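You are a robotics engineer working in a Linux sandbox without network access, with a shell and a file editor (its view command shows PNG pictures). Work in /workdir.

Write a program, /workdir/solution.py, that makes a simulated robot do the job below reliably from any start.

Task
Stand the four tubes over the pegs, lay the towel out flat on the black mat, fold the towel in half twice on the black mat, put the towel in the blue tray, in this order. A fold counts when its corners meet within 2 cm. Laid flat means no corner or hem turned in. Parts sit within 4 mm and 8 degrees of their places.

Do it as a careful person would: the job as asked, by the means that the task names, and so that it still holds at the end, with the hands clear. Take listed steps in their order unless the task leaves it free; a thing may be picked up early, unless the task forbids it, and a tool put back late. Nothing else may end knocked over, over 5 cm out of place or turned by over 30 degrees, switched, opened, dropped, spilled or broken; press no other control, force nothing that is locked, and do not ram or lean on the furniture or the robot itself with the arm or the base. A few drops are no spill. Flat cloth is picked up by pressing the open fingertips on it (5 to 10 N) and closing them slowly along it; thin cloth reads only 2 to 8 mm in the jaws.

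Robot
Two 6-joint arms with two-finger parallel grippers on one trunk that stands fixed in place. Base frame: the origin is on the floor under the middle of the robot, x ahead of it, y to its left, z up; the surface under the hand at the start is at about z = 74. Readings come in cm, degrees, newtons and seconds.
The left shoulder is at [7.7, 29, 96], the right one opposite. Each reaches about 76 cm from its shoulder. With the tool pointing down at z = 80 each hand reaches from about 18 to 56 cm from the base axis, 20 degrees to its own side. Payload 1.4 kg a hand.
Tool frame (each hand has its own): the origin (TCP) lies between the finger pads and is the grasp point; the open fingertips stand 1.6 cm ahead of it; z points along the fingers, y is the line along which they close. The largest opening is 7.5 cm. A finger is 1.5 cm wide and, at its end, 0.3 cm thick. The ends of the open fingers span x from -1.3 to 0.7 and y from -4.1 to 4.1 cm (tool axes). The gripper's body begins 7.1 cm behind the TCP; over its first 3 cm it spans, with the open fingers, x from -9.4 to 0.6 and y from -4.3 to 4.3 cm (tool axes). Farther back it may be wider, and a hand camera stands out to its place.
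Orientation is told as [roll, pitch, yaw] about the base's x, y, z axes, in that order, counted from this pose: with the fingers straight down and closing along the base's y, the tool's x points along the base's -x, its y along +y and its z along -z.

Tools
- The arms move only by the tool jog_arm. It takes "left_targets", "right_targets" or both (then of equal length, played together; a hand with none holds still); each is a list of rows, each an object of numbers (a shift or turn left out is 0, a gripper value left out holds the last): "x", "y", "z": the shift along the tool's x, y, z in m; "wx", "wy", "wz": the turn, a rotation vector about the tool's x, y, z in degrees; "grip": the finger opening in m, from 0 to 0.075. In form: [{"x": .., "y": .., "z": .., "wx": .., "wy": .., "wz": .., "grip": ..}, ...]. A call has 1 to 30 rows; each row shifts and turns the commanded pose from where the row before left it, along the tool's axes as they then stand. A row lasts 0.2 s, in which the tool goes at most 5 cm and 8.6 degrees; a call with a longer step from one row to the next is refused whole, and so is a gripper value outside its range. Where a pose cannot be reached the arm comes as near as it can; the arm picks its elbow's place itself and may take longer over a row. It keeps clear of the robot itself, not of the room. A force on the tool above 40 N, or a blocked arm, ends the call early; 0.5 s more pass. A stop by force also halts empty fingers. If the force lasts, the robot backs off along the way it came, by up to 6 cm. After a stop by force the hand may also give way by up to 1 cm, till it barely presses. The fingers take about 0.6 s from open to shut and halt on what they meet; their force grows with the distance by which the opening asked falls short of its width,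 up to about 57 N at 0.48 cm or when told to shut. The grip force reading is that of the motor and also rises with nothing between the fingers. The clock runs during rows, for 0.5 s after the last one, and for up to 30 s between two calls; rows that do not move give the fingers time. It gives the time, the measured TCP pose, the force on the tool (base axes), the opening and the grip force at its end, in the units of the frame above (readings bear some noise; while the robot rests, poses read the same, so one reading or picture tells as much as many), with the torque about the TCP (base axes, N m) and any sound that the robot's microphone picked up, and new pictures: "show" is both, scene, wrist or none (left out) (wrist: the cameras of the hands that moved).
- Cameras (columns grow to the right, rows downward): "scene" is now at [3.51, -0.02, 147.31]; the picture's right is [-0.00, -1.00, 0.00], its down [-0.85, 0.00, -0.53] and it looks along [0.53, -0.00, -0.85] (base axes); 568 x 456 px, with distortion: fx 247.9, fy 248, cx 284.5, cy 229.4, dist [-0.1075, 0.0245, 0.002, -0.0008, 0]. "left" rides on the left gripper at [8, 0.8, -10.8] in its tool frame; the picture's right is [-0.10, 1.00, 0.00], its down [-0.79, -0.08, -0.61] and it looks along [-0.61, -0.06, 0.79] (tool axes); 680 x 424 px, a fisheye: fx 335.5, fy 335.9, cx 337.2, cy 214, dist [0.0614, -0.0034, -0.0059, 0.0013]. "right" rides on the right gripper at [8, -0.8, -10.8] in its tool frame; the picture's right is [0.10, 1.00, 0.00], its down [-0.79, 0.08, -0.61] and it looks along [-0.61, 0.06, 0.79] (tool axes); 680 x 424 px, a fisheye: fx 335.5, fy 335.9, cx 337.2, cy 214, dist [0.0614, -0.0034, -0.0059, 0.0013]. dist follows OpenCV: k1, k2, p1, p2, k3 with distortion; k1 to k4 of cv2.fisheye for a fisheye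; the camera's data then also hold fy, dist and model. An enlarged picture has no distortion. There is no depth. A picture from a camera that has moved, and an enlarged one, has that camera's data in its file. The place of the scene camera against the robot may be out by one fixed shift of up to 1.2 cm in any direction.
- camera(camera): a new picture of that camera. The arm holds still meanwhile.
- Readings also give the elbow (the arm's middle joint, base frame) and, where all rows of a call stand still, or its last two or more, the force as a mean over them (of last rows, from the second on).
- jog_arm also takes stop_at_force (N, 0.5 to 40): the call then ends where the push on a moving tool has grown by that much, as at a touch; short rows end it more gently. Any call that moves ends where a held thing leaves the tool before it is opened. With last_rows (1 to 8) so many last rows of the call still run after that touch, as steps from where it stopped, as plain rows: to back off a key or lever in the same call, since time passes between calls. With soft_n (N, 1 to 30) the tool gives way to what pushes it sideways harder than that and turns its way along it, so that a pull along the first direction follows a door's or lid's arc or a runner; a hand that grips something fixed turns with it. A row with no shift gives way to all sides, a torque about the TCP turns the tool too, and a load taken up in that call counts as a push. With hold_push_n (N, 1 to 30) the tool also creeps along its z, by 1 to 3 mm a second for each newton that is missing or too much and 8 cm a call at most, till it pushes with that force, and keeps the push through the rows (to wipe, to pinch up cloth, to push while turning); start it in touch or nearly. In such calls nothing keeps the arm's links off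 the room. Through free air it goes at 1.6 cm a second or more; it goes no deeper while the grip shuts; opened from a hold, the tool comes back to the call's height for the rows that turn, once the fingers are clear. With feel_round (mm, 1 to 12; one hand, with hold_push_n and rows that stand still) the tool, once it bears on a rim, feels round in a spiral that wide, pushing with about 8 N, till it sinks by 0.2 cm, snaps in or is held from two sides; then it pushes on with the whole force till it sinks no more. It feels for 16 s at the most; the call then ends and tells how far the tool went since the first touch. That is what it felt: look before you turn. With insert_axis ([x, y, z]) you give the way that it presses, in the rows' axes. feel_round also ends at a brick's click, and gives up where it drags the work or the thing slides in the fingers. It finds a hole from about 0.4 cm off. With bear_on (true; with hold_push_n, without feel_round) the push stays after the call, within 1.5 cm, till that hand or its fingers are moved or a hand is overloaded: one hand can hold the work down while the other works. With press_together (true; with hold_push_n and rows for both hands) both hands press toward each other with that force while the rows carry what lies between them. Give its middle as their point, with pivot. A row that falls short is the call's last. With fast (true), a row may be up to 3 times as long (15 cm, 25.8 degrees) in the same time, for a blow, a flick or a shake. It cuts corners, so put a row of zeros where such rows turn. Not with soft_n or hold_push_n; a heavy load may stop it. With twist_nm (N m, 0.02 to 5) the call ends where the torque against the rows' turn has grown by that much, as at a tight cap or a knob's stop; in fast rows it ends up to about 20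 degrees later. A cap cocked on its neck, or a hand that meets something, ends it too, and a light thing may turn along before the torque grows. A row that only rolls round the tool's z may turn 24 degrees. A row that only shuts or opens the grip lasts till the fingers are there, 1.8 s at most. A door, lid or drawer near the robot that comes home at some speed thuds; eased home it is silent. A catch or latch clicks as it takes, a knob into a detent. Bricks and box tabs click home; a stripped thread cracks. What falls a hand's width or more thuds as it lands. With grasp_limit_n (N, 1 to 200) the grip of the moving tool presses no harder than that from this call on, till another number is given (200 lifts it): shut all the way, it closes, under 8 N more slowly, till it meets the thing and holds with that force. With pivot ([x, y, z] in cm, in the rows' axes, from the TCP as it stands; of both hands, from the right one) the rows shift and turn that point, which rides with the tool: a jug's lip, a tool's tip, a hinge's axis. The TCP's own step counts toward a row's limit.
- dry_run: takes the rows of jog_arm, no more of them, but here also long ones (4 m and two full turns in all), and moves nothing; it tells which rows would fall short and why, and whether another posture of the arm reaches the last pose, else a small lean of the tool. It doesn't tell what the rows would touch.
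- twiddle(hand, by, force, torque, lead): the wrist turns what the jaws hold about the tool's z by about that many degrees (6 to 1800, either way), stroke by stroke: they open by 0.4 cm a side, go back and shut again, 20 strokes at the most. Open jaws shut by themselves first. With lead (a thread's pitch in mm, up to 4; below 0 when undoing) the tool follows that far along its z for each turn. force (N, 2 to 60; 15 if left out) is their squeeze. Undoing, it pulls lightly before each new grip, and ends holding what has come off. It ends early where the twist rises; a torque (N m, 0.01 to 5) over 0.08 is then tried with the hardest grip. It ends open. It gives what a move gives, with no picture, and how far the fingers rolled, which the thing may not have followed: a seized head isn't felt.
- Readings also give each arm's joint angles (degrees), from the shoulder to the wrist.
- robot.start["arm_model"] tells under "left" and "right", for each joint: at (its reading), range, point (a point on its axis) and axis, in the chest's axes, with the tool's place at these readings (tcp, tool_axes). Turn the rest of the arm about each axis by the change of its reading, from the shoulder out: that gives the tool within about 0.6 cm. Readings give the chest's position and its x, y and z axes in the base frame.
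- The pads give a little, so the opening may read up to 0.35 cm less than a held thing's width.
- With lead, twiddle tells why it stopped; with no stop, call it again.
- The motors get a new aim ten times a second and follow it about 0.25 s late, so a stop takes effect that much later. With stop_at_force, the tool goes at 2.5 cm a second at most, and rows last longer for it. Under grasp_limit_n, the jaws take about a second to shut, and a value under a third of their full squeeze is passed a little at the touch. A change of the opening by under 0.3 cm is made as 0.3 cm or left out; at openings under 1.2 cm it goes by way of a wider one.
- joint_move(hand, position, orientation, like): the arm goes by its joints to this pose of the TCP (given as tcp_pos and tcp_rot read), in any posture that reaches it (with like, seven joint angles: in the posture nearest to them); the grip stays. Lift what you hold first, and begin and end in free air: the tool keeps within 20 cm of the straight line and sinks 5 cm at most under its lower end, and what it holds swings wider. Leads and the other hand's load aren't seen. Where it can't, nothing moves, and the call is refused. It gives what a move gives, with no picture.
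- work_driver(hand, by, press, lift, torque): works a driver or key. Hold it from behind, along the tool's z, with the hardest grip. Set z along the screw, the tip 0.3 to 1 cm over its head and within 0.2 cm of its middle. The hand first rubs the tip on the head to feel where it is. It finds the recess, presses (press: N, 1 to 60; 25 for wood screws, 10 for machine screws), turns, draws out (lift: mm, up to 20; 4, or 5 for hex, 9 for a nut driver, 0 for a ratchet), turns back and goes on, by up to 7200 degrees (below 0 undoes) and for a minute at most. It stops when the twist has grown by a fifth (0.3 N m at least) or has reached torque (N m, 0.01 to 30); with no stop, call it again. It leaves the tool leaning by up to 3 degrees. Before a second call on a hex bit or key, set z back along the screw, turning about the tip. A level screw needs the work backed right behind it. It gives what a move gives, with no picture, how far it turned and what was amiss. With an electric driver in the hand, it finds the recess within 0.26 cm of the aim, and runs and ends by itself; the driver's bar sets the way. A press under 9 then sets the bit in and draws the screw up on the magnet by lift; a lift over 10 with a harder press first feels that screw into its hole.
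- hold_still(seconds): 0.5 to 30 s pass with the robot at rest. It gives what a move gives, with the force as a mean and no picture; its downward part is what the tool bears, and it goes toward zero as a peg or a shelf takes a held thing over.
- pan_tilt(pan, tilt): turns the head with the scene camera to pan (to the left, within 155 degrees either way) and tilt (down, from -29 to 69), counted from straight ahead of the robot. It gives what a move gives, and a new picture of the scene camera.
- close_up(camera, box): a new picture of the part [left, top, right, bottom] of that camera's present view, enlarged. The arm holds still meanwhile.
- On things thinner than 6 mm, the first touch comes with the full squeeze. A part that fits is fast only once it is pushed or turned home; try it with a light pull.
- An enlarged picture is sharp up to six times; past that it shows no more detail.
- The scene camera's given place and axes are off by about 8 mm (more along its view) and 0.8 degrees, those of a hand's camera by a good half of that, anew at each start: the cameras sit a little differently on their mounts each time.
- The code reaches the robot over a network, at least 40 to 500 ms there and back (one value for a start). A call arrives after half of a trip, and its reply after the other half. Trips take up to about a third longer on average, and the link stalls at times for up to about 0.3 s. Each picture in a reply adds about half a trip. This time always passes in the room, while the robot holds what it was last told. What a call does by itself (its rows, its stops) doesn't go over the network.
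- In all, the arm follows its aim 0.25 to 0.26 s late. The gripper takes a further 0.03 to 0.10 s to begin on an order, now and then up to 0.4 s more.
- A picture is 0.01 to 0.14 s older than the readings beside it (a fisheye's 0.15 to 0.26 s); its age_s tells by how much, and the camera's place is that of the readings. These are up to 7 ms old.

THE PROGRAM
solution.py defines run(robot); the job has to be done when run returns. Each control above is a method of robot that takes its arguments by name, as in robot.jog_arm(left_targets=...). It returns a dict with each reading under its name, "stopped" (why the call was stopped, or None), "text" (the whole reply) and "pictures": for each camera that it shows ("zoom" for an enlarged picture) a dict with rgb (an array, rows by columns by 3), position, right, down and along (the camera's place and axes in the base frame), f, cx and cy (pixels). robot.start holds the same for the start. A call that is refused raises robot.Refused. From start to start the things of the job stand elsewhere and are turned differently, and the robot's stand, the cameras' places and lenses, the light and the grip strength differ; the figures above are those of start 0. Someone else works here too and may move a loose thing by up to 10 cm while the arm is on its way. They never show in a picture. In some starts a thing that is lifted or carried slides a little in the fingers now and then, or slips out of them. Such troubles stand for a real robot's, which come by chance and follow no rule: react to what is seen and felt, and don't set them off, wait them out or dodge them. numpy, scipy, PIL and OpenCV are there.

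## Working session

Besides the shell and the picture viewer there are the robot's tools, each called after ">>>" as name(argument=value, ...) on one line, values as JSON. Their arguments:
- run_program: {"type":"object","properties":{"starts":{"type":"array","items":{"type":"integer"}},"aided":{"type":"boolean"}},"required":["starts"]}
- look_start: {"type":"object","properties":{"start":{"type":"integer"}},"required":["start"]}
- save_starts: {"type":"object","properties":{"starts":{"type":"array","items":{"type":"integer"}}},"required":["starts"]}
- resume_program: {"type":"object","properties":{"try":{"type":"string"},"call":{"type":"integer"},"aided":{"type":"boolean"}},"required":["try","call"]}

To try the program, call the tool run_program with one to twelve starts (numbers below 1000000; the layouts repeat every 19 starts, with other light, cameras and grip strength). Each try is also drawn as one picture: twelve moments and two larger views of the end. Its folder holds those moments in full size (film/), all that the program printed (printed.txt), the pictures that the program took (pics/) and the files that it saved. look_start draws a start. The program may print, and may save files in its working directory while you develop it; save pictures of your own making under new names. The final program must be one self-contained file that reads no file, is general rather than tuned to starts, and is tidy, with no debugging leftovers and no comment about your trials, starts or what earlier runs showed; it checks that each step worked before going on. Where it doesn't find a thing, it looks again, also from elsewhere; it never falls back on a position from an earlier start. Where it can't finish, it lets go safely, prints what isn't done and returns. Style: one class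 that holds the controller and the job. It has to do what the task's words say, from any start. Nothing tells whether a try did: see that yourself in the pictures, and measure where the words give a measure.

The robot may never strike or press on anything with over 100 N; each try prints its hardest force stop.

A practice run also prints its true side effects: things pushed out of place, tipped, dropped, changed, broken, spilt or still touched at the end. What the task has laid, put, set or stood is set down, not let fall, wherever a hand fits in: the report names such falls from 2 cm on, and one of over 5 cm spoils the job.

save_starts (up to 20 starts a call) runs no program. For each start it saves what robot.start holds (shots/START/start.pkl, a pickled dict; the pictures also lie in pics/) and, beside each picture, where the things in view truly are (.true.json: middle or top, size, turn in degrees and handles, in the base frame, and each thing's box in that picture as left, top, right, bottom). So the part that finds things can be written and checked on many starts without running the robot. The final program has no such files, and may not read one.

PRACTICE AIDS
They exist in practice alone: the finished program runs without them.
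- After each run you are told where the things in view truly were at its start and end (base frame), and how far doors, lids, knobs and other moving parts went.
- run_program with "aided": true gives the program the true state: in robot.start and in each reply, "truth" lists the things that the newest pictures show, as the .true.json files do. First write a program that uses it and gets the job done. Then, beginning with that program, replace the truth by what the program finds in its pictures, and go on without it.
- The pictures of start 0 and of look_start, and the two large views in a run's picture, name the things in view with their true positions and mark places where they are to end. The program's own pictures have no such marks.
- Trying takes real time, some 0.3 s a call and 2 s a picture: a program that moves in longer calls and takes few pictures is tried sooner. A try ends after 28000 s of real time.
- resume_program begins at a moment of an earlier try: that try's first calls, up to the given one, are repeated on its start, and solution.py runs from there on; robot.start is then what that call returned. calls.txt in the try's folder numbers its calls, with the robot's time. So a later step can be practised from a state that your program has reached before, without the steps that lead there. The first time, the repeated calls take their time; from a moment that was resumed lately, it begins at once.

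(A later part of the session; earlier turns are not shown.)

```bash
cd /workdir; cat src/i_fold.py dev/lib3.py dev/e46.py dev/mixin.py
```

```text
    # ----------------------------------------------------------- folding the towel

    def touch(self, hand, spot, force, other=None):
        """Press the shut fingertips onto the cloth at a spot, as upright as there is room, clear of the other hand's pose."""
        heading, lean = self.every(self.bearing(hand, spot) + np.arange(-90, 91, 15), range(-10, 41, 10))
        frames, cost = self.axes(heading, lean), 0.5 * np.abs(lean) + 0.1 * np.abs(heading - heading.mean())
        frame = frames[self.best(hand, [spot, spot + 8 * UP], frames, cost, other)[0]]
        self.sweep({hand: self.at_tip(spot + 7 * UP, frame)}, grip=0)
        self.move(hand, self.at_tip(spot + 2 * UP, frame), step=2.5)
        self.settle(hand)
        self.move(hand, self.at_tip(spot, frame), step=0.7)
        self.follow({hand: [self.goal[hand]]}, forces={hand: -force * UP})

    def withdraw(self, hand):
        p, frame = self.aim(hand)
        self.move(hand, (p + 2 * UP, frame), step=1)
        self.move(hand, (p + 9 * UP, frame))

    def fold_over(self, holds, ways, tilt, bulge=0.0):
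        """Lead the held edges in an arch over their ways (hand: start and end), tilting the fingers back that far.

        bulge is how far the arch leans away from the robot.
        """
        arches = {}
        for hand, (start, end) in ways.items():
            way = end - start
            arches[hand] = [(start + part * way + max(height * self.length(way), 1.35) * UP + bulging * bulge * AHEAD,
                             self.turn(tilted * tilt * np.cross(UP, self.unit(way))) @ holds[hand]["frame"])
                            for part, height, bulging, tilted in FOLD]
        self.lead_tips(arches, step=2)
        self.settle(*holds)
        if not all(map(self.holding, holds)):
            raise Blocked("the towel slipped out of the fingers")

    def fold_first(self, corners):
        """Fold the far edge onto the near one, with a hand at each corner."""
        near, far = corners[:2], corners[2:]
        toward, along = self.unit((near - far).sum(0)), self.unit(far[1] - far[0])
        holds = {hand: self.hold(hand, corner + 1.5 * SIDE[hand] * along, toward, 2.5, 1) for hand, corner in zip(HANDS, far)}
        self.pinch(holds)
        if not self.lift(holds):
            self.let_go(dict.fromkeys(HANDS, -toward))
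            return False
        across = self.length(holds["left"]["tip"] - holds["right"]["tip"]) / 2 * self.unit(near[0] - near[1])
        ends = {hand: near.mean(0) + SIDE[hand] * across - self.P["short"] * toward for hand in HANDS}
        self.fold_over(holds, {hand: (holds[hand]["tip"], ends[hand]) for hand in HANDS}, 30)
        self.let_go(dict.fromkeys(HANDS, toward), self.P["low1"])
        return True

    def fold_second(self, left, right):
        """Fold the left end onto the right one, given the corners at both, while the right hand holds the towel down."""
        along = self.unit(right - left)
        edge = left + 1.3 * np.cross(UP, along)
        holds = {"left": self.hold("left", edge, along, 4.2, 0.8, 4.5, offs=[0])}
        self.touch("right", edge + 27 * along + 0.3 * UP, 12, self.at_tip(holds["left"]["tip"], holds["left"]["frame"]))
        self.pinch(holds)
        start = np.r_[self.tip("left")[:2], MAT_Z]
        held = self.lift(holds, 1.5)
        self.withdraw("right")
        self.park("right")
        if not held:
            self.let_go({"left": -along}, low=0.8)
            return False
        end = right + (start - left) - (2 * (start - left) @ along + self.P["extra"]) * along
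        self.fold_over(holds, {"left": (start, end)}, 20, 5)
        self.let_go({"left": along}, 1.1, 0.8)
        return True

    # ------------------------------------------------------ the towel into the tray

    def draw_into_tray(self, plan):
        """Pinch the folded towel in the middle of its last fold, and draw it over the rim into the tray."""
        middle, along = self.find_tray()
        points = plan["grid"][plan["cloth"]]
        points = points[np.abs(points[:, 0] - np.percentile(points[:, 0], (2, 98)).mean()) < 1]
        holds = {"left": self.hold("left", points[points[:, 1].argmax()], -LEFT, self.P["deep"], self.P["out"], self.P["dip"], offs=[0])}
        self.pinch(holds, self.P["force"])
        if not self.lift(holds):
            self.let_go({"left": LEFT}, low=1.2)
            return None

        def over(way):
            frame = self.about(2, self.heading(along) - 90) @ holds["left"]["frame"]
            return [(middle + far * along + height * UP, frame) for far, height in way]

        self.lead_tips({"left": [(self.tip("left") + [0, 3, 2], holds["left"]["frame"]), *over([(-17, 6)])]}, step=2)
        self.call("hold_still", seconds=0.5)
        middle, along = self.fit_tray(self.look("left")) or (middle, along)
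        self.lead_tips({"left": over([(-14, 6), (-3, 6), (4.3, 4.8), (6.3, 1.3)])}, step=2)
        self.grip({"left": 2.5})
        self.tabs.pop("left")
        self.withdraw("left")
        return middle, along
import json,re
BOX=[230,70,450,220]
WAYS=np.array([-AHEAD,AHEAD,LEFT,-LEFT])
def flat_of(run):
    L=open(f'/workdir/runs/{run}/log.txt').read().split('FLAT'); C=np.array(json.loads(L[1].split('\n')[0]))
    T=np.array(json.loads(re.findall(r'shot \S+ \w+ (\[\[.*\]\]) ',L[0])[-1])); return C,np.linalg.norm(C[:,None]-T,axis=2).argmin(1)
def layers(j):
    C=j.corners_true()[0]
    return None if C is None else C[j.order][[1,3,2,0]]
def tr(j,tag,rel=0,pic=False):
    if pic: j.shot(np.array([[26,-22,74],[26,22,74],[50,-22,90],[50,22,90.]])+[0,j.mat[1],0],'raw'+tag)
    else: j.look('scene')
    L=layers(j); j.log('TR',tag,None if L is None else (L-rel).round(1).tolist(),[j.now[h+'_width'] for h in HANDS]); return L
def gather(j,holds,force=8,push0=0.3,gain=2.0,step=0.5,rise=0.0):
    above=lambda z:{h:j.at_tip(H['tip']+z*UP,H['frame']) for h,H in holds.items()}; w0=max(H['opening'] for H in holds.values())
    j.sweep(above(7),grip=w0); j.glide({h:[p] for h,p in above(1.4).items()},step=2.5); j.settle(*holds,within=0.25,tries=3)
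    j.glide({h:[p] for h,p in above(0).items()},step=0.7); j.follow({h:[j.goal[h]] for h in holds},forces=dict.fromkeys(holds,-force*UP))
    off={h:(j.tip(h)-H['tip'])@H['inward'] for h,H in holds.items()}; push=dict.fromkeys(holds,push0*force); T=[]
    j.log('DOWN',[j.tip(h)-H['tip'] for h,H in holds.items()])
    for w in np.r_[np.arange(w0-step,0.9,-step),0]:
        go=(w0-max(w,0.6))/2
        P={h:j.at_tip(H['tip']+(go+off[h])*H['inward'],H['frame']) for h,H in holds.items()}
        try: j.follow({h:[j.joints_for(h,P[h])] for h in holds},dict.fromkeys(holds,w),forces={h:push[h]*H['inward']-force*UP for h,H in holds.items()})
        except Blocked: T.append('alarm'); j.follow({h:[j.joints_for(h,P[h])] for h in holds},dict.fromkeys(holds,w),forces={h:push[h]*H['inward']-force*UP for h,H in holds.items()})
        for h,H in holds.items():
            lag=(w0-j.now[h+'_width'])/2+off[h]-(j.tip(h)-H['tip'])@H['inward']; T.append((round(j.now[h+'_width'],1),round(float(push[h]),1),round(float(lag),2),round(float(j.tip(h)[2]-MAT_Z),2))); push[h]+=gain*lag
    j.log('SHUT',T,[j.now[h+'_gripper_force'] for h in holds])
    j.follow({h:[j.joints_for(h,j.at_tip(j.tip(h),H['frame']))] for h,H in holds.items()})
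    j.tabs.update({h:H['tab'] for h,H in holds.items()})
def flip(j,left,right,a=3,deep=2.8,out=0.8,dip=5,force=8,push0=0.3,gain=2,extra=0.3,bulge=3,tilt=20,low=1.1,pics=1):
    h='left'; along=j.unit(right-left); H=j.hold(h,left+a*np.cross(UP,along),along,deep,out,dip,offs=[0]); holds={h:H}
    gather(j,holds,force,push0,gain); start=np.r_[j.tip(h)[:2],MAT_Z]; j.log('TIP',start-left); tr(j,'shut',np.array([right,right,left,left]))
    if pics: j.look(h,BOX)
    j.lift(holds,2); tr(j,'lift',j.tip(h))
    if pics: j.look(h,BOX)
    end=right+(start-left)-(2*(start-left)@along+extra)*along
    j.fold_over(holds,{h:(start,end)},tilt,bulge); tr(j,'end',right)
    if pics: j.look(h,BOX)
    j.let_go({h:along},low,0.8); tr(j,'wiped',right); j.see_towel(tag='fold2')
ARCH=((0.1,0.15,-0.1),(0.3,0.34,0.1),(0.5,0.39,0.45),(0.73,0.27,0.9),(0.91,0.11,1),(1,0,1))
def flip(j,left,right,a=6.6,deep=3.5,out=0.8,dip=3,force=5,push0=0.55,gain=3,extra=0.3,tilt=55,low=1.4,pics=1,h='right',shape=ARCH,slide=((0.4,0.5),(1.5,0.3),(2.5,0),(3.7,-0.3),(4,2)),w=1.5):
    along=j.unit(right-left); H=j.hold(h,left+a*np.cross(UP,along),along,deep,out,dip,offs=[0]); holds={h:H}; j.log('SCOOP',H['frame'][:,2],H['frame'][:,0],H['room'])
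    if h=='right': j.sweep({'left':(np.array([18,j.wall-11,99]),j.axes(20))})
    gather(j,holds,force,push0,gain); start=np.r_[j.tip(h)[:2],MAT_Z]; j.log('TIP',start-left); tr(j,'shut',np.array([right,right,left,left]))
    j.lift(holds,0.8)
    if pics: j.look(h,BOX)
    end=right+(start-left)-(2*(start-left)@along+extra)*along; way=end-start
    Q=[(start+s*way+max(z*j.length(way),low)*UP,j.turn(t*tilt*np.cross(UP,along))@H['frame']) for s,z,t in shape]
    if pics: j.lead_tips({h:Q[:3]},2); j.look(h,BOX); j.lead_tips({h:Q[3:]},2)
    else: j.lead_tips({h:Q},2)
    j.settle(h); tr(j,'end',right); j.log('TIP',j.tip(h)-right,j.pose(h)[1][:,2])
    if pics: j.look(h,BOX)
    j.grip({h:w}); j.tabs.pop(h); F=j.aim(h)[1]
    j.lead_tips({h:[(Q[-1][0]+s*along+z*UP,F) for s,z in slide]},1.2); j.lead_tips({h:[(Q[-1][0]+3*along+12*UP,F)]}); j.park(h); tr(j,'free',right); j.see_towel(tag='fold2')
def stroke(j,h,tip,out,z,pts,force=6,hold=0.0,pic=1,w=0):
    flip,lean=j.every((90,-90),range(-20,31,10)); hd=j.heading(out); F=j.axes(hd+flip,lean); base=np.r_[tip[:2],MAT_Z+z]
    i,room=j.best(h,[base,base+7*UP],F,np.abs(lean)-12*j.level(hd+flip)@j.level(j.bearing(h,base))); F=F[i]; P=[j.at_tip(base+s*out+dz*UP,F) for s,dz in pts]
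    j.sweep({h:(P[0][0]+6*UP,F)},grip=w); j.move(h,(P[0][0]+1.2*UP,F),step=2.5); j.settle(h); j.move(h,*P,step=0.7); a=j.tip(h)-base
    if force: j.follow({h:[j.goal[h]]},forces={h:-force*UP})
    if hold: j.call('hold_still',seconds=hold)
    j.log('DRAG',a,j.tip(h)-base); p=j.pose(h)[0]; j.move(h,(p+2*UP,F),step=1); j.move(h,(p+6*UP,F))
    if pic: j.sweep({h:j.at_tip(base+6*UP+3*AHEAD,j.axes(0,0))},grip=7.5); j.call('hold_still',seconds=0.5); j.look(h,[200,60,480,240])
def midlift(j,h,spot,along,w=4.5,force=15,high=19,pics=1,lay=True,go=1):
    H=j.hold(h,spot,along,w/2,w/2,0,offs=[0]); H['tip'][2]=MAT_Z; holds={h:H}; j.pinch(holds,force); j.log('SHUT',j.tip(h)-spot,j.now[h+'_width'],j.now[h+'_gripper_force'],j.now[h+'_contact_force'])
    j.lift(holds,4); j.look(h,[150,30,530,280]); p=np.r_[j.tip(h)[:2],MAT_Z]; F=H['frame']
    j.move(h,j.at_tip(p+high*UP,F),step=2.5); tr(j,'up',j.tip(h),1)
    d=-go*along; j.lead_tips({h:[(p+s*d+z*UP,j.turn(t*np.cross(UP,d))@F) for s,z,t in ((-8,high,0),(-6,16.5,10),(0,10,30),(6,4.5,45),(11,1.8,50))]},2); tr(j,'down',j.tip(h))
    F=j.aim(h)[1]; j.grip({h:2}); j.tabs.pop(h); q=j.aim(h)[0]; j.move(h,(q-3*F[:,2],F),step=1); j.move(h,(q-3*F[:,2]+7*UP,F)); j.park(h); L=tr(j,'free'); j.log('TR',L-L[0]); j.see_towel()
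def main(j):
    run='065_start45'; j.restore(run,'fold1'); C,j.order=flat_of(run); A=tr(j,'start'); B=A.copy(); B[:,2]=MAT_Z; along=j.unit(B[0]-B[3]); mid=B.mean(0); k=j.run_no-121
    midlift(j,'left',mid+[6.4,3][k]*np.cross(UP,along),along,force=[22,12][k])

import pickle, time, sys, os
np.set_printoptions(precision=2, suppress=True, linewidth=200)
class Dev(Job):
    def __init__(self, robot):
        super().__init__(robot); self.calls = 0; self.t0 = time.time(); self.logf = open('log.txt', 'w'); self.tag = ''
        os.makedirs('v', exist_ok=True)
    def log(self, *a):
        print(f"[{self.calls} t={self.now.get('t')} rt={time.time()-self.t0:.0f}]", *a, file=self.logf, flush=True)
    def call(self, tool, **kw):
        r = super().call(tool, **kw); self.calls += 1
        known = ('left_', 'right_', 'chest', 'head pan', 'left joints', 'right joints')
        odd = {k: v for k, v in r.items() if not k.startswith(known) and k not in ('t', 'text', 'pictures', 'truth', 'taken', 'stops so far') and v}
        if odd: self.log('ODD', tool, odd)
        return r
    def look(self, camera, box=None):
        v = super().look(camera, box)
        d = {k: x for k, x in v.items() if k != 'rgb'}; d['truth'] = self.now.get('truth'); d['mat'] = self.mat; d['gain'] = self.gains[camera]
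        d['hands'] = {h: self.pose(h) for h in HANDS}; d['widths'] = {h: self.now.get(h + '_width') for h in HANDS}
        name = f'v/{self.calls:04d}_{camera}' + ('' if box is None else '_z')
        pickle.dump(d, open(name + '.pkl', 'wb')); cv2.imwrite(name + '.png', np.round(v['rgb'] / d['gain'])[:, :, ::-1].astype(np.uint8)); self.last = v['name'] = name
        return v
    def say(self, h, tag=''):
        p, R = self.pose(h); g, G = self.aim(h)
        self.log(tag, h, 'tip', self.tip(h), 'err', p - g, 'z', R[:, 2], 'x', R[:, 0], 'F', np.array(self.now[h + '_contact_force']), 'w', self.now[h + '_width'], 'g', self.now[h + '_gripper_force'])
    def save(self, name):
        d = {k: v for k, v in self.__dict__.items() if k not in ('robot', 'logf', 't0', 'nudges')}
        pickle.dump(d, open(f'state_{name}.pkl', 'wb')); self.log('SAVED', name)
    def restore(self, run, name):
        self.__dict__.update(pickle.load(open(f'/workdir/runs/{run}/state_{name}.pkl', 'rb')))
        self.now.update(self.robot.start)
        if isinstance(self.obstacles, dict): self.obstacles = list(self.obstacles.values())
    def truth(self, name):
        return [t for t in (self.now.get('truth') or []) if t['name'] == name]
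    def cal(self, p):
        T = np.array(self.mat_true)
        return (np.asarray(p, float) - T) @ self.turn([0, 0, self.mat[2]]).T + [self.mat[0], self.mat[1], MAT_Z]
    def corners_true(self):
        t = self.truth('towel')
        if self.truth('black mat'): self.mat_true = self.truth('black mat')[0]['top']
        return (self.cal(t[0]['own_corners']), t[0]['lies_open']) if t else (None, None)
    def note(self, tag):
        c, o = self.corners_true()
        self.log('shot', self.last, tag, '[[]]' if c is None else c.round(1).tolist(), o or 0, None if c is None else np.linalg.norm(c - np.roll(c, -1, 0), axis=1))
    def shot(self, pts, tag):
        v = self.close_look(self.overview, pts); self.note(tag); return v
    def hang(self):
        w = super().hang(); self.log('MARK hung', w); return w
    def trail(self, hand):
        self.log('TRAIL', hand, self.now[hand + '_width']); super().trail(hand)
    def put_down(self):
        self.log('BLOCKED', sys.exc_info()[1]); super().put_down()
    def see_towel(self, z=MAT_Z + 0.3, tag=None):
        plan = super().see_towel(z); self.note(tag or self.tag or 'see')
        self.log('corners', round(plan['area']), [(c['tip'][:2].round(1).tolist(), round(c['doubt'], 1), round(c['missing'], 1)) for c in plan['corners']])
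        return plan
    def lift(self, holds, *a):
        ok = super().lift(holds, *a)
        for h in holds: self.say(h, f'PINCH {ok} room {holds[h]["room"]:.1f} at {holds[h]["tip"]}')
        return ok
    @property
    def no(self): return int(os.getcwd().split('start')[-1])
    @property
    def run_no(self): return int(os.getcwd().split('/')[-1][:3])
    def true_scene(self):
        self.look('scene'); self.corners_true(); self.see_tubes()
    def see_tubes(self):
        b = super().see_tubes(); self.log('BENCH', b['covered'], len(b['pegs']), [t[:2].round(1).tolist() for t in b['tubes']]); return b
    def move_tube(self, hand, tube, peg, height, A, B):
        self.log('PLAN', tube, peg, height, 'lean', round(np.degrees(np.arcsin(-A[2, 0]))), 'heads', [round(float(self.heading(F[:, 1]) - 90)) for F in (A, B)], 'rooms', self.room(hand, (tube + height * UP, A)).round(1), self.room(hand, (peg + height * UP, B)).round(1))
        super().move_tube(hand, tube, peg, height, A, B)
    def review_tube(self, hand, view):
        a = self.tube; super().review_tube(hand, view); self.log('REVIEW', a[0], self.tube[0] - a[0], self.tube[1] - a[1], 'foot', self.held_tube(hand)[0], 'err', self.pose(hand)[0] - self.aim(hand)[0])
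    def fit_peg(self, view, foot, *a):
        g = super().fit_peg(view, foot, *a)
        if a: self.log('PEG', g if g is None else g - foot)
        return g
    def fit_tube(self, view, foot, axis=UP, doubt=(1, 1, .01, .01, .01)):
        g = super().fit_tube(view, foot, axis, doubt)
        if doubt[2] == 0.5: self.log('TUBE', g and (g[0] - foot, g[2]))
        return g
def run(robot):
    j = Dev(robot)
    try: main(j)
    except Exception as e:
        import traceback; j.log('CRASH', traceback.format_exc()); print('CRASH', repr(e)[:80])
```

```bash
cd /workdir; cat src/g_cloth_see.py; cat dev/bench.py dev/e45.py dev/build.sh dev/fshow.sh dev/recs.py dev/packs.py
```

```text
    # ------------------------------------------------------------ seeing the towel

    def plan_view(self, view, middle, half, z=MAT_Z):
        """A picture laid onto the level z as seen from above: rows along x, columns along y."""
        x, y = (middle[i] + np.arange(-half[i], half[i], CELL) for i in (0, 1))
        grid = np.stack([*np.meshgrid(x, y, indexing="ij"), np.full((len(x), len(y)), z)], -1)
        rgb = cv2.remap(view["rgb"], self.project(view, grid).astype(np.float32), None, cv2.INTER_CUBIC)
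        return rgb, grid

    def cloth(self, rgb, dark):
        """Where a picture in which the mat is that dark shows the towel's white or red, and how red it is."""
        light, over_red, over_blue = self.tints(rgb, 0.8)
        pale = (light > 1.8 * dark) & (over_red + over_blue < 0.22) & (over_blue > -0.2) & (over_red < 0.12)
        red = (over_red < -0.15) & (over_blue < 0.25) & (light * np.exp(-over_red) > 1.4 * dark)
        cloth = ndimage.binary_fill_holes(ndimage.binary_closing(ndimage.binary_opening(pale | red), iterations=2))
        white = np.percentile(-over_red[cloth], 30) if cloth.any() else 0
        return cloth, np.where(cloth, -over_red - white, 0)

    @staticmethod
    def sample(plan, image, points):
        """The values that an image of a plan view has at points."""
        cells = (np.asarray(points)[..., :2] - plan["grid"][0, 0, :2]) / CELL
        return ndimage.map_coordinates(image, np.moveaxis(cells, -1, 0), order=1, output=float, cval=-9)

    def towel_plan(self, view, middle, half, z, dark=None):
        """The towel, lying at about the height z, as seen from above; dark is the mat's brightness, if it is not in view."""
        rgb, grid = self.plan_view(view, middle, half, z)
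        cloth, red = self.cloth(rgb, dark or np.percentile(rgb[50:-50, 50:-50, 1], 20) + 4)
        for x, y, *_ in self.obstacles:
            cloth &= self.length(grid[..., :2] - [x, y]) > 5.5
        cloth = self.largest(cloth)
        inside = CELL * (ndimage.distance_transform_edt(cloth) - ndimage.distance_transform_edt(~cloth))
        plan = dict(rgb=rgb, grid=grid, cloth=cloth, red=red * cloth, inside=inside, area=cloth.sum() * CELL ** 2)
        return dict(plan, crossings=self.crossings(plan))

    def crossings(self, plan):
        """The crossings of the red stripes: each one's point and the directions of its two stripes."""
        red = ndimage.gaussian_filter(plan["red"], 0.15 / CELL)
        peaks = (red == ndimage.maximum_filter(red, round(1.5 / CELL))) & (red > 0.45)
        headings = np.arange(0, 180, 3)
        arms = np.r_[-1.5:-0.6:0.2, 0.7:1.6:0.2][:, None, None] * self.level(headings)
        square = np.abs(np.abs(headings[:, None] - headings) - 90)
        found = []
        for point in plan["grid"][peaks]:
            stripe = np.minimum(self.sample(plan, plan["red"], point + arms), 0.3).mean(0)
            pair = np.argmax(np.where(square < 35, stripe[:, None] + stripe - 2e-5 * square ** 2, -1))
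            found.append((point, self.level(headings[list(divmod(pair, len(headings)))])))
        return found

    def hems(self, plan, point, directions):
        """How far the cloth goes on from a point in some directions; 9 where that is more than a check."""
        steps = np.arange(0, CHECK, 0.05)
        outside = self.sample(plan, plan["inside"], point + steps[:, None, None] * directions) < 0
        return np.where(outside.any(0), steps[outside.argmax(0)], 9)

    def corners(self, plan):
        """The towel's corners that lie open on the mat, told from the ends of folds by their stripes.

        Each has its tip, the directions of its two edges, a doubt, and how much of the tip is missing.
        """
        found = []
        for (point, stripes), signs in itertools.product(plan["crossings"], itertools.product((1, -1), repeat=2)):
            edges = stripes * np.array(signs)[:, None]
            hems = self.hems(plan, point, -edges)
            tip = point - hems @ edges
            rim = self.sample(plan, plan["inside"], tip + np.arange(1, 6)[:, None, None] * edges)
            missing = -self.sample(plan, plan["inside"], [tip])[0]
            doubt = (3 * np.abs(hems - np.clip(hems, *HEM)).sum() + 2 * max(3.6 - hems.sum(), 0)
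                     + 2 * abs(edges[0] @ edges[1]) + 3 * np.minimum(np.abs(rim), 1).mean() + max(missing, 0))
            if doubt < 3:
                found.append(dict(tip=tip, edges=edges, doubt=doubt, missing=missing))
        found.sort(key=lambda corner: corner["doubt"])
        return [corner for i, corner in enumerate(found)
                if all(self.length(corner["tip"] - better["tip"]) > 2 for better in found[:i])]

    def margins(self, plan):
        """How far the outermost stripes of the flat towel are from its near, far, left and right edge."""
        hems = np.array([self.hems(plan, point, np.array([-AHEAD, AHEAD, LEFT, -LEFT])) for point, _ in plan["crossings"]])
        return [np.median(side[side < HEM[1] + 0.6]) for side in hems.T]

    def top_corner(self, plan, outward, margins):
        """Where a corner of the uppermost layer would lie if it were pressed flat; None if that is not seen.

        outward are the directions out over its two edges, margins those of these edges.  The outermost
        crossing tells, if the next one inward bears it out: else it may belong to a lower layer.
        """
        tips = []
        for point, stripes in plan["crossings"]:
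            along = outward @ stripes.T
            ways = self.unit((stripes * np.sign(along)[..., None])[[0, 1], np.abs(along).argmax(1)] + outward)
            tips.append(point * [1, 1, 0] + MAT_Z * UP + (np.add(margins, [[0], [CHECK]]) - 0.15) @ ways)
        first, second = np.moveaxis(np.reshape(tips, (-1, 2, 3)), 1, 0)
        agreed = (self.length(first[:, None] - second) < 1.6).any(1) & (self.sample(plan, plan["inside"], first) > -2.2)
        alone = self.sample(plan, plan["inside"], second) > -1
        tips = np.r_[first[agreed], second[alone]]
        scores = tips @ outward.sum(0) + 2.5 * (np.arange(len(tips)) < agreed.sum())
        return tips[scores.argmax()] if len(tips) else None

    def farthest(self, plan, direction):
        """The towel's farthest point in a direction, told like a corner."""
        points = plan["grid"][plan["cloth"]]
        tip = points[np.argmax(points @ direction)]
        inward = self.heading(points[self.length(points - tip) < 3.5].mean(0) - tip)
        return dict(tip=tip, edges=self.level(inward + np.array([45, -45])), doubt=4, missing=0)

    def tips(self, plan):
        """The open corners, and the other points that stick out."""
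        found = list(plan["corners"])
        for direction in self.level(np.arange(0, 360, 45)):
            tip = self.farthest(plan, direction)
            if all(self.length(tip["tip"] - known["tip"]) > 4 for known in found):
                found.append(tip)
        return found

    def see_towel(self, z=MAT_Z + 0.3):
        """A new look at the mat and the table beyond it: their plan view, with the towel's open corners."""
        middle, half = self.mat[:2] + [3, 0], self.mat[3:] + [6, 2.5]
        view = self.close_look(self.overview, [*middle, z] + np.stack(self.every((-1, 1), (-1, 1), [0]), -1) * [*half, 0])
        plan = self.towel_plan(view, middle, half, z)
        return dict(plan, corners=self.corners(plan))

    def flat(self, plan, leeway):
        """The corners (near left and right, far left and right) if the towel lies flat and square on the mat."""
        whole = [corner["tip"] for corner in plan["corners"] if corner["missing"] < 0.6 + 0.5 * leeway]
        if len(whole) != 4 or plan["area"] < (0.985 - 0.01 * leeway) * TOWEL[0] * TOWEL[1]:
            return None
        near, far = np.split(np.array(sorted(whole, key=lambda tip: tip[0])), 2)
        corners = np.r_[near[np.argsort(-near[:, 1])], far[np.argsort(-far[:, 1])]] * [1, 1, 0] + MAT_Z * UP
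        on_mat = np.all(np.abs((corners[:, :2] - self.mat[:2]) @ self.about(2, self.mat[2])[:2, :2]) < self.mat[3:] - 0.6)
        sides = np.r_[corners[::2, 1] - corners[1::2, 1] - TOWEL[0], corners[2:, 0] - corners[:2, 0] - TOWEL[1]]
        return corners if on_mat and sides.min() > -1.4 - leeway and near[:, 0].min() > 27.5 - leeway else None

    def find_heap(self):
        """The middle of the heaped towel, known by its red stripes."""
        middle, half = np.array([50, self.mat[1] + 4, TABLE_Z + 2.5]), np.array([32, 45, 0])
        for shift in (0, 12, -12):
            view = self.close_look(self.overview, middle + np.stack(self.every((-1, 1), (-1, 1), [0]), -1) * half)
            rgb, grid = self.plan_view(view, middle, half, middle[2])
            stripes = ndimage.binary_opening(self.cloth(rgb, GREY)[1] > 0.2) & (grid[..., 1] < self.wall)
            patch = self.largest(ndimage.distance_transform_edt(~stripes) < 2.5 / CELL) & stripes
            if patch.sum() * CELL ** 2 > 5:
                return np.percentile(grid[patch], (2, 98), axis=0).mean(0)
            self.sweep({hand: (self.parked(hand)[0] + [6, shift - 12, 0], self.parked(hand)[1]) for hand in HANDS})
            self.call("hold_still", seconds=0.5)
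        raise Unfinished("the towel was not found")


    def fit_tray(self, view):
        """The middle of the tray's floor and the direction of its length; None if too little of its blue is seen."""
        rgb, grid = (image[::3, ::3] for image in self.plan_view(view, (45, self.mat[1] + 5), (35, 55), (TABLE_Z + TRAY_RIM) / 2))
        signs = (self.tints(rgb)[2] < -0.25).astype(np.float32) - self.table_and_grey(rgb)[0]
        patch, fits = np.stack(np.meshgrid(*[np.arange(-18, 18.1, 3 * CELL)] * 2, indexing="ij"), -1), []
        for heading in range(0, 180, 2):
            out = (np.abs(patch @ self.about(2, heading)[:2, :2]) - TRAY - 0.3).max(-1)
            score = cv2.filter2D(signs, -1, np.where(out < 0, 1.0, -1.0 * (out < 1.5)), borderType=cv2.BORDER_CONSTANT)
            fits.append((score.max() * (3 * CELL) ** 2, heading, grid.reshape(-1, 3)[score.argmax()]))
        score, heading, middle = max(fits, key=lambda fit: fit[0])
        return (np.r_[middle[:2], TRAY_FLOOR], self.level(heading)) if score > 150 else None

    def find_tray(self):
        """Look for the tray from the head, then from the left hand, till it is seen."""
        tray = self.fit_tray(self.look("scene"))
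        for x in (30, 42):
            if tray is None:
                self.sweep({"left": (np.array([x, self.mat[1] + 25, TABLE_Z + 24]), self.axes())}, grip=7.5)
                self.call("hold_still", seconds=0.5)
                tray = self.fit_tray(self.look("left")) or self.fit_tray(self.look("scene"))
        if tray is None:
            raise Unfinished("the tray was not found")
        return tray

    def see_from_hand(self, hand, middle, half, z):
        """The plan view of the towel about a point, as a hand's camera sees it from above."""
        spot = np.r_[middle[:2], TABLE_Z + 17]
        self.sweep({hand: self.easy(hand, spot, self.axes(), self.axes())}, grip=7.5)
        self.call("hold_still", seconds=0.5)
        return self.towel_plan(self.look(hand), middle, half, z, GREY)

WAYS=np.array([-AHEAD,AHEAD,LEFT,-LEFT])
def layers(j):
    C=j.corners_true()[0]
    return None if C is None else C[j.order][[1,3,2,0]]
def R(x): return None if x is None else np.round(x,1).tolist()
def rec(j,tag,**kw):
    L=layers(j); j.log('REC',json.dumps(dict(tag=tag,round=j.round,P=j.P,pic=j.last,L=R(L),**{k:R(v) for k,v in kw.items()})))
import json
def once(j):
    j.tag='see'; plan,C=j.spread_towel(); T=j.corners_true()[0]; j.order=np.linalg.norm(C[:,None]-T,axis=2).argmin(1)
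    m=np.array(j.margins(plan)); F=[j.top_corner(plan,WAYS[[a,b]],m[[a,b]]) for a,b in ((0,2),(0,3),(1,2),(1,3))]
    rec(j,'flat',C=C,F=F,m=m); j.C,j.F,j.m=C,F,m; j.save(f'flat{j.round}')
    j.tag='fold1'
    if not j.fold_first(np.r_[F[:2],C[2:]]): return j.log('MISS fold1')
    plan=j.see_towel(); T=[j.top_corner(plan,WAYS[[0,b]],m[[1,b]]) for b in (2,3)]
    rec(j,'fold1',TL=T[0],TR=T[1],area=plan['area']); j.save(f'fold1{j.round}')
    j.tag='fold2'
    if not j.fold_second(F[0],F[1]): return j.log('MISS fold2')
    plan=j.see_towel(); T=j.top_corner(plan,WAYS[[0,3]],m[[0,2]])
    rec(j,'fold2',T=T,area=plan['area']); j.save(f'fold2{j.round}')
    tray=j.draw_into_tray(plan)
    if tray is None: return j.log('MISS tray')
    p,d=tray; plan=j.see_from_hand('left',p,(14,16),TRAY_FLOOR+0.9); T=j.top_corner(plan,np.array([np.cross(UP,d),-d]),m[[0,2]]); t=j.truth('blue tray')
    rec(j,'tray',T=T,area=plan['area'],p=p,yaw=j.heading(d),true=np.r_[j.cal(t[0]['centre']),t[0]['yaw']+180] if t else None); j.save(f'tray{j.round}'); j.park('left')
def main(j):
    j.calibrate(); j.true_scene(); j.save('cal'); j.round=0
    while j.now['t']<UNTIL:
        j.P=params(j.no+j.round*5)
        try: once(j)
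        except Blocked: j.put_down()
        j.round+=1
UNTIL=750
def params(n):
    deep,out,dip,force=((2.0,0.6,7,5),(2.6,0.9,7,6),(1.6,0.6,5,4))[n%3]
    return dict(short=(2.3,2.9)[n%2],low1=0.5,extra=(0.3,0.8)[n//2%2],deep=deep,out=out,dip=dip,force=force)
#!/bin/bash
# usage: build.sh experiment.py ...
cd /workdir; cat src/*.py dev/mixin.py "$@" > solution.py; python3 -m py_compile solution.py; rm -rf __pycache__; python3 -m pyflakes solution.py 2>/dev/null | grep -i undefined
#!/bin/bash
# fshow.sh cols width run... : all zoom pictures of runs
cd /workdir; c=$1; w=$2; shift; shift; F=""
for r in "$@"; do F="$F $(ls runs/${r}_*/v/*_z.png)"; echo "== $r"; grep "SCOOP\|TR\|TIP\|WIDTHS\|CRASH\|Error\|DOWN\|SHUT\|DRAG\|MOVED\|SAVED" runs/${r}_*/log.txt | cut -d']' -f2- | cut -c1-260 | sed 's/, /,/g'; done
python3 dev/mont.py pics/m.png $c $w $F
import sys,glob,json,re,numpy as np
def recs(pat):
    out=[]
    for r in sorted(glob.glob('/workdir/runs/'+pat)):
        d={}
        for l in open(r+'/log.txt'):
            if ' REC ' in l:
                x=json.loads(l.split(' REC ')[1]); x={k:(np.array(v,float) if isinstance(v,list) else v) for k,v in x.items()}; x['run']=r; x['call']=int(l[1:].split()[0]); d.setdefault(x['round'],{})[x['tag']]=x
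        out+=[(r.split('start')[1]+'.'+str(k),v) for k,v in d.items()]
    return out
f=lambda v:'('+','.join(f'{x:4.1f}' for x in v)+')' if v is not None else 'None'
def pair(L): return np.linalg.norm(L[:,None]-L,axis=2).max()
if __name__=='__main__':
  RS=recs(sys.argv[1]); what=sys.argv[2] if len(sys.argv)>2 else '12t'
  if '1' in what:
    print('fold1: short | base moved L,R | true err L, R | measured L,R (vs base est)')
    for n,d in RS:
        if 'fold1' not in d: continue
        a,b=d['flat'],d['fold1']; L=b['L']; F=a['F']
        print(f"{n:5}",b['P']['short'],'near',f(F[0][:2]),'mv',f((L[3]-a['L'][3])),f((L[0]-a['L'][0])),'| err',f(L[2]-L[3]),f(L[1]-L[0]),'| meas',*[f((b[k]-F[i])[:2]) if b[k] is not None else None for i,k in enumerate(('TL','TR'))],round(b['area']))
  if '2' in what:
    print('fold2: extra | L1 moved | L2-L1, L3-L1, L4-L1 | pair | meas')
    for n,d in RS:
        if 'fold2' not in d: continue
        a,b=d['fold1'],d['fold2']; L=b['L']
        print(f"{n:5}",b['P']['extra'],'mv',f((L[0]-a['L'][0])[:2]),'|',*[f(L[i]-L[0]) for i in (1,2,3)],f'| {pair(L):.1f} | meas',f((b['T']-d['flat']['F'][1])[:2]) if b['T'] is not None else None,round(b['area']))
  if 't' in what:
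    print('tray: deep | change of L2-L1, L3-L1, L4-L1 | pair | L1 in tray | fit err')
    for n,d in RS:
        if 'tray' not in d or d['tray']['L'] is None: continue
        a,b=d['fold2'],d['tray']; L=b['L']; A=a['L']; t=b['true']
        print(f"{n:5}",b['P']['deep'],'|',*[f(L[i]-L[0]-A[i]+A[0]) for i in (1,2,3)],f'| {pair(A):.1f}->{pair(L):.1f} |',*([f((L[0]-t[:3])),f((b['p']-t[:3])[:2]),round(b['yaw']-t[3])] if t is not None else []),round(b['area']))
exec(open('/workdir/dev/off.py').read())
from recs import recs
# packs.py pattern tag cols width [names]
tag=sys.argv[2]; ims=[]
for n,d in recs(sys.argv[1]):
    if tag not in d or (len(sys.argv)>5 and n not in sys.argv[5].split(',')): continue
    x=d[tag]; v=view(x['run']+'/'+x['pic']); j=job(); j.mat=v['mat']; F=d['flat']['F']; 
    mid,half=((F[0]+F[1])/2+[6,0,0],(10,20)) if tag.startswith('fold1') else (F[1]+[6,7.5,0],(10,12.5))
    if tag.startswith('tray'): mid,half=x['p'],(11,13)
    CELL=0.05; rgb,grid=j.plan_view(v,mid,half,MAT_Z+0.6); im=np.clip(rgb[::-1,::-1,::-1]*(215/np.percentile(rgb,97)),0,255).astype(np.uint8).copy(); H,W=im.shape[:2]
    P=lambda p: ip((W-1-(p[1]-grid[0,0,1])/CELL,H-1-(p[0]-grid[0,0,0])/CELL))
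    for i,p in enumerate([] if x['L'] is None else x['L']):
        q=j.at_height(v,j.project(v,p),MAT_Z+0.6); cv2.circle(im,P(q),4,(255,0,0),1); cv2.putText(im,str(i+1),tuple(np.add(P(q),(4,-4)).tolist()),0,0.7,(255,60,0),2)
    cv2.putText(im,n,(3,22),0,0.8,(0,255,255),2); ims.append(im)
mont('pics/m.png',int(sys.argv[3]),int(sys.argv[4]),ims)
```

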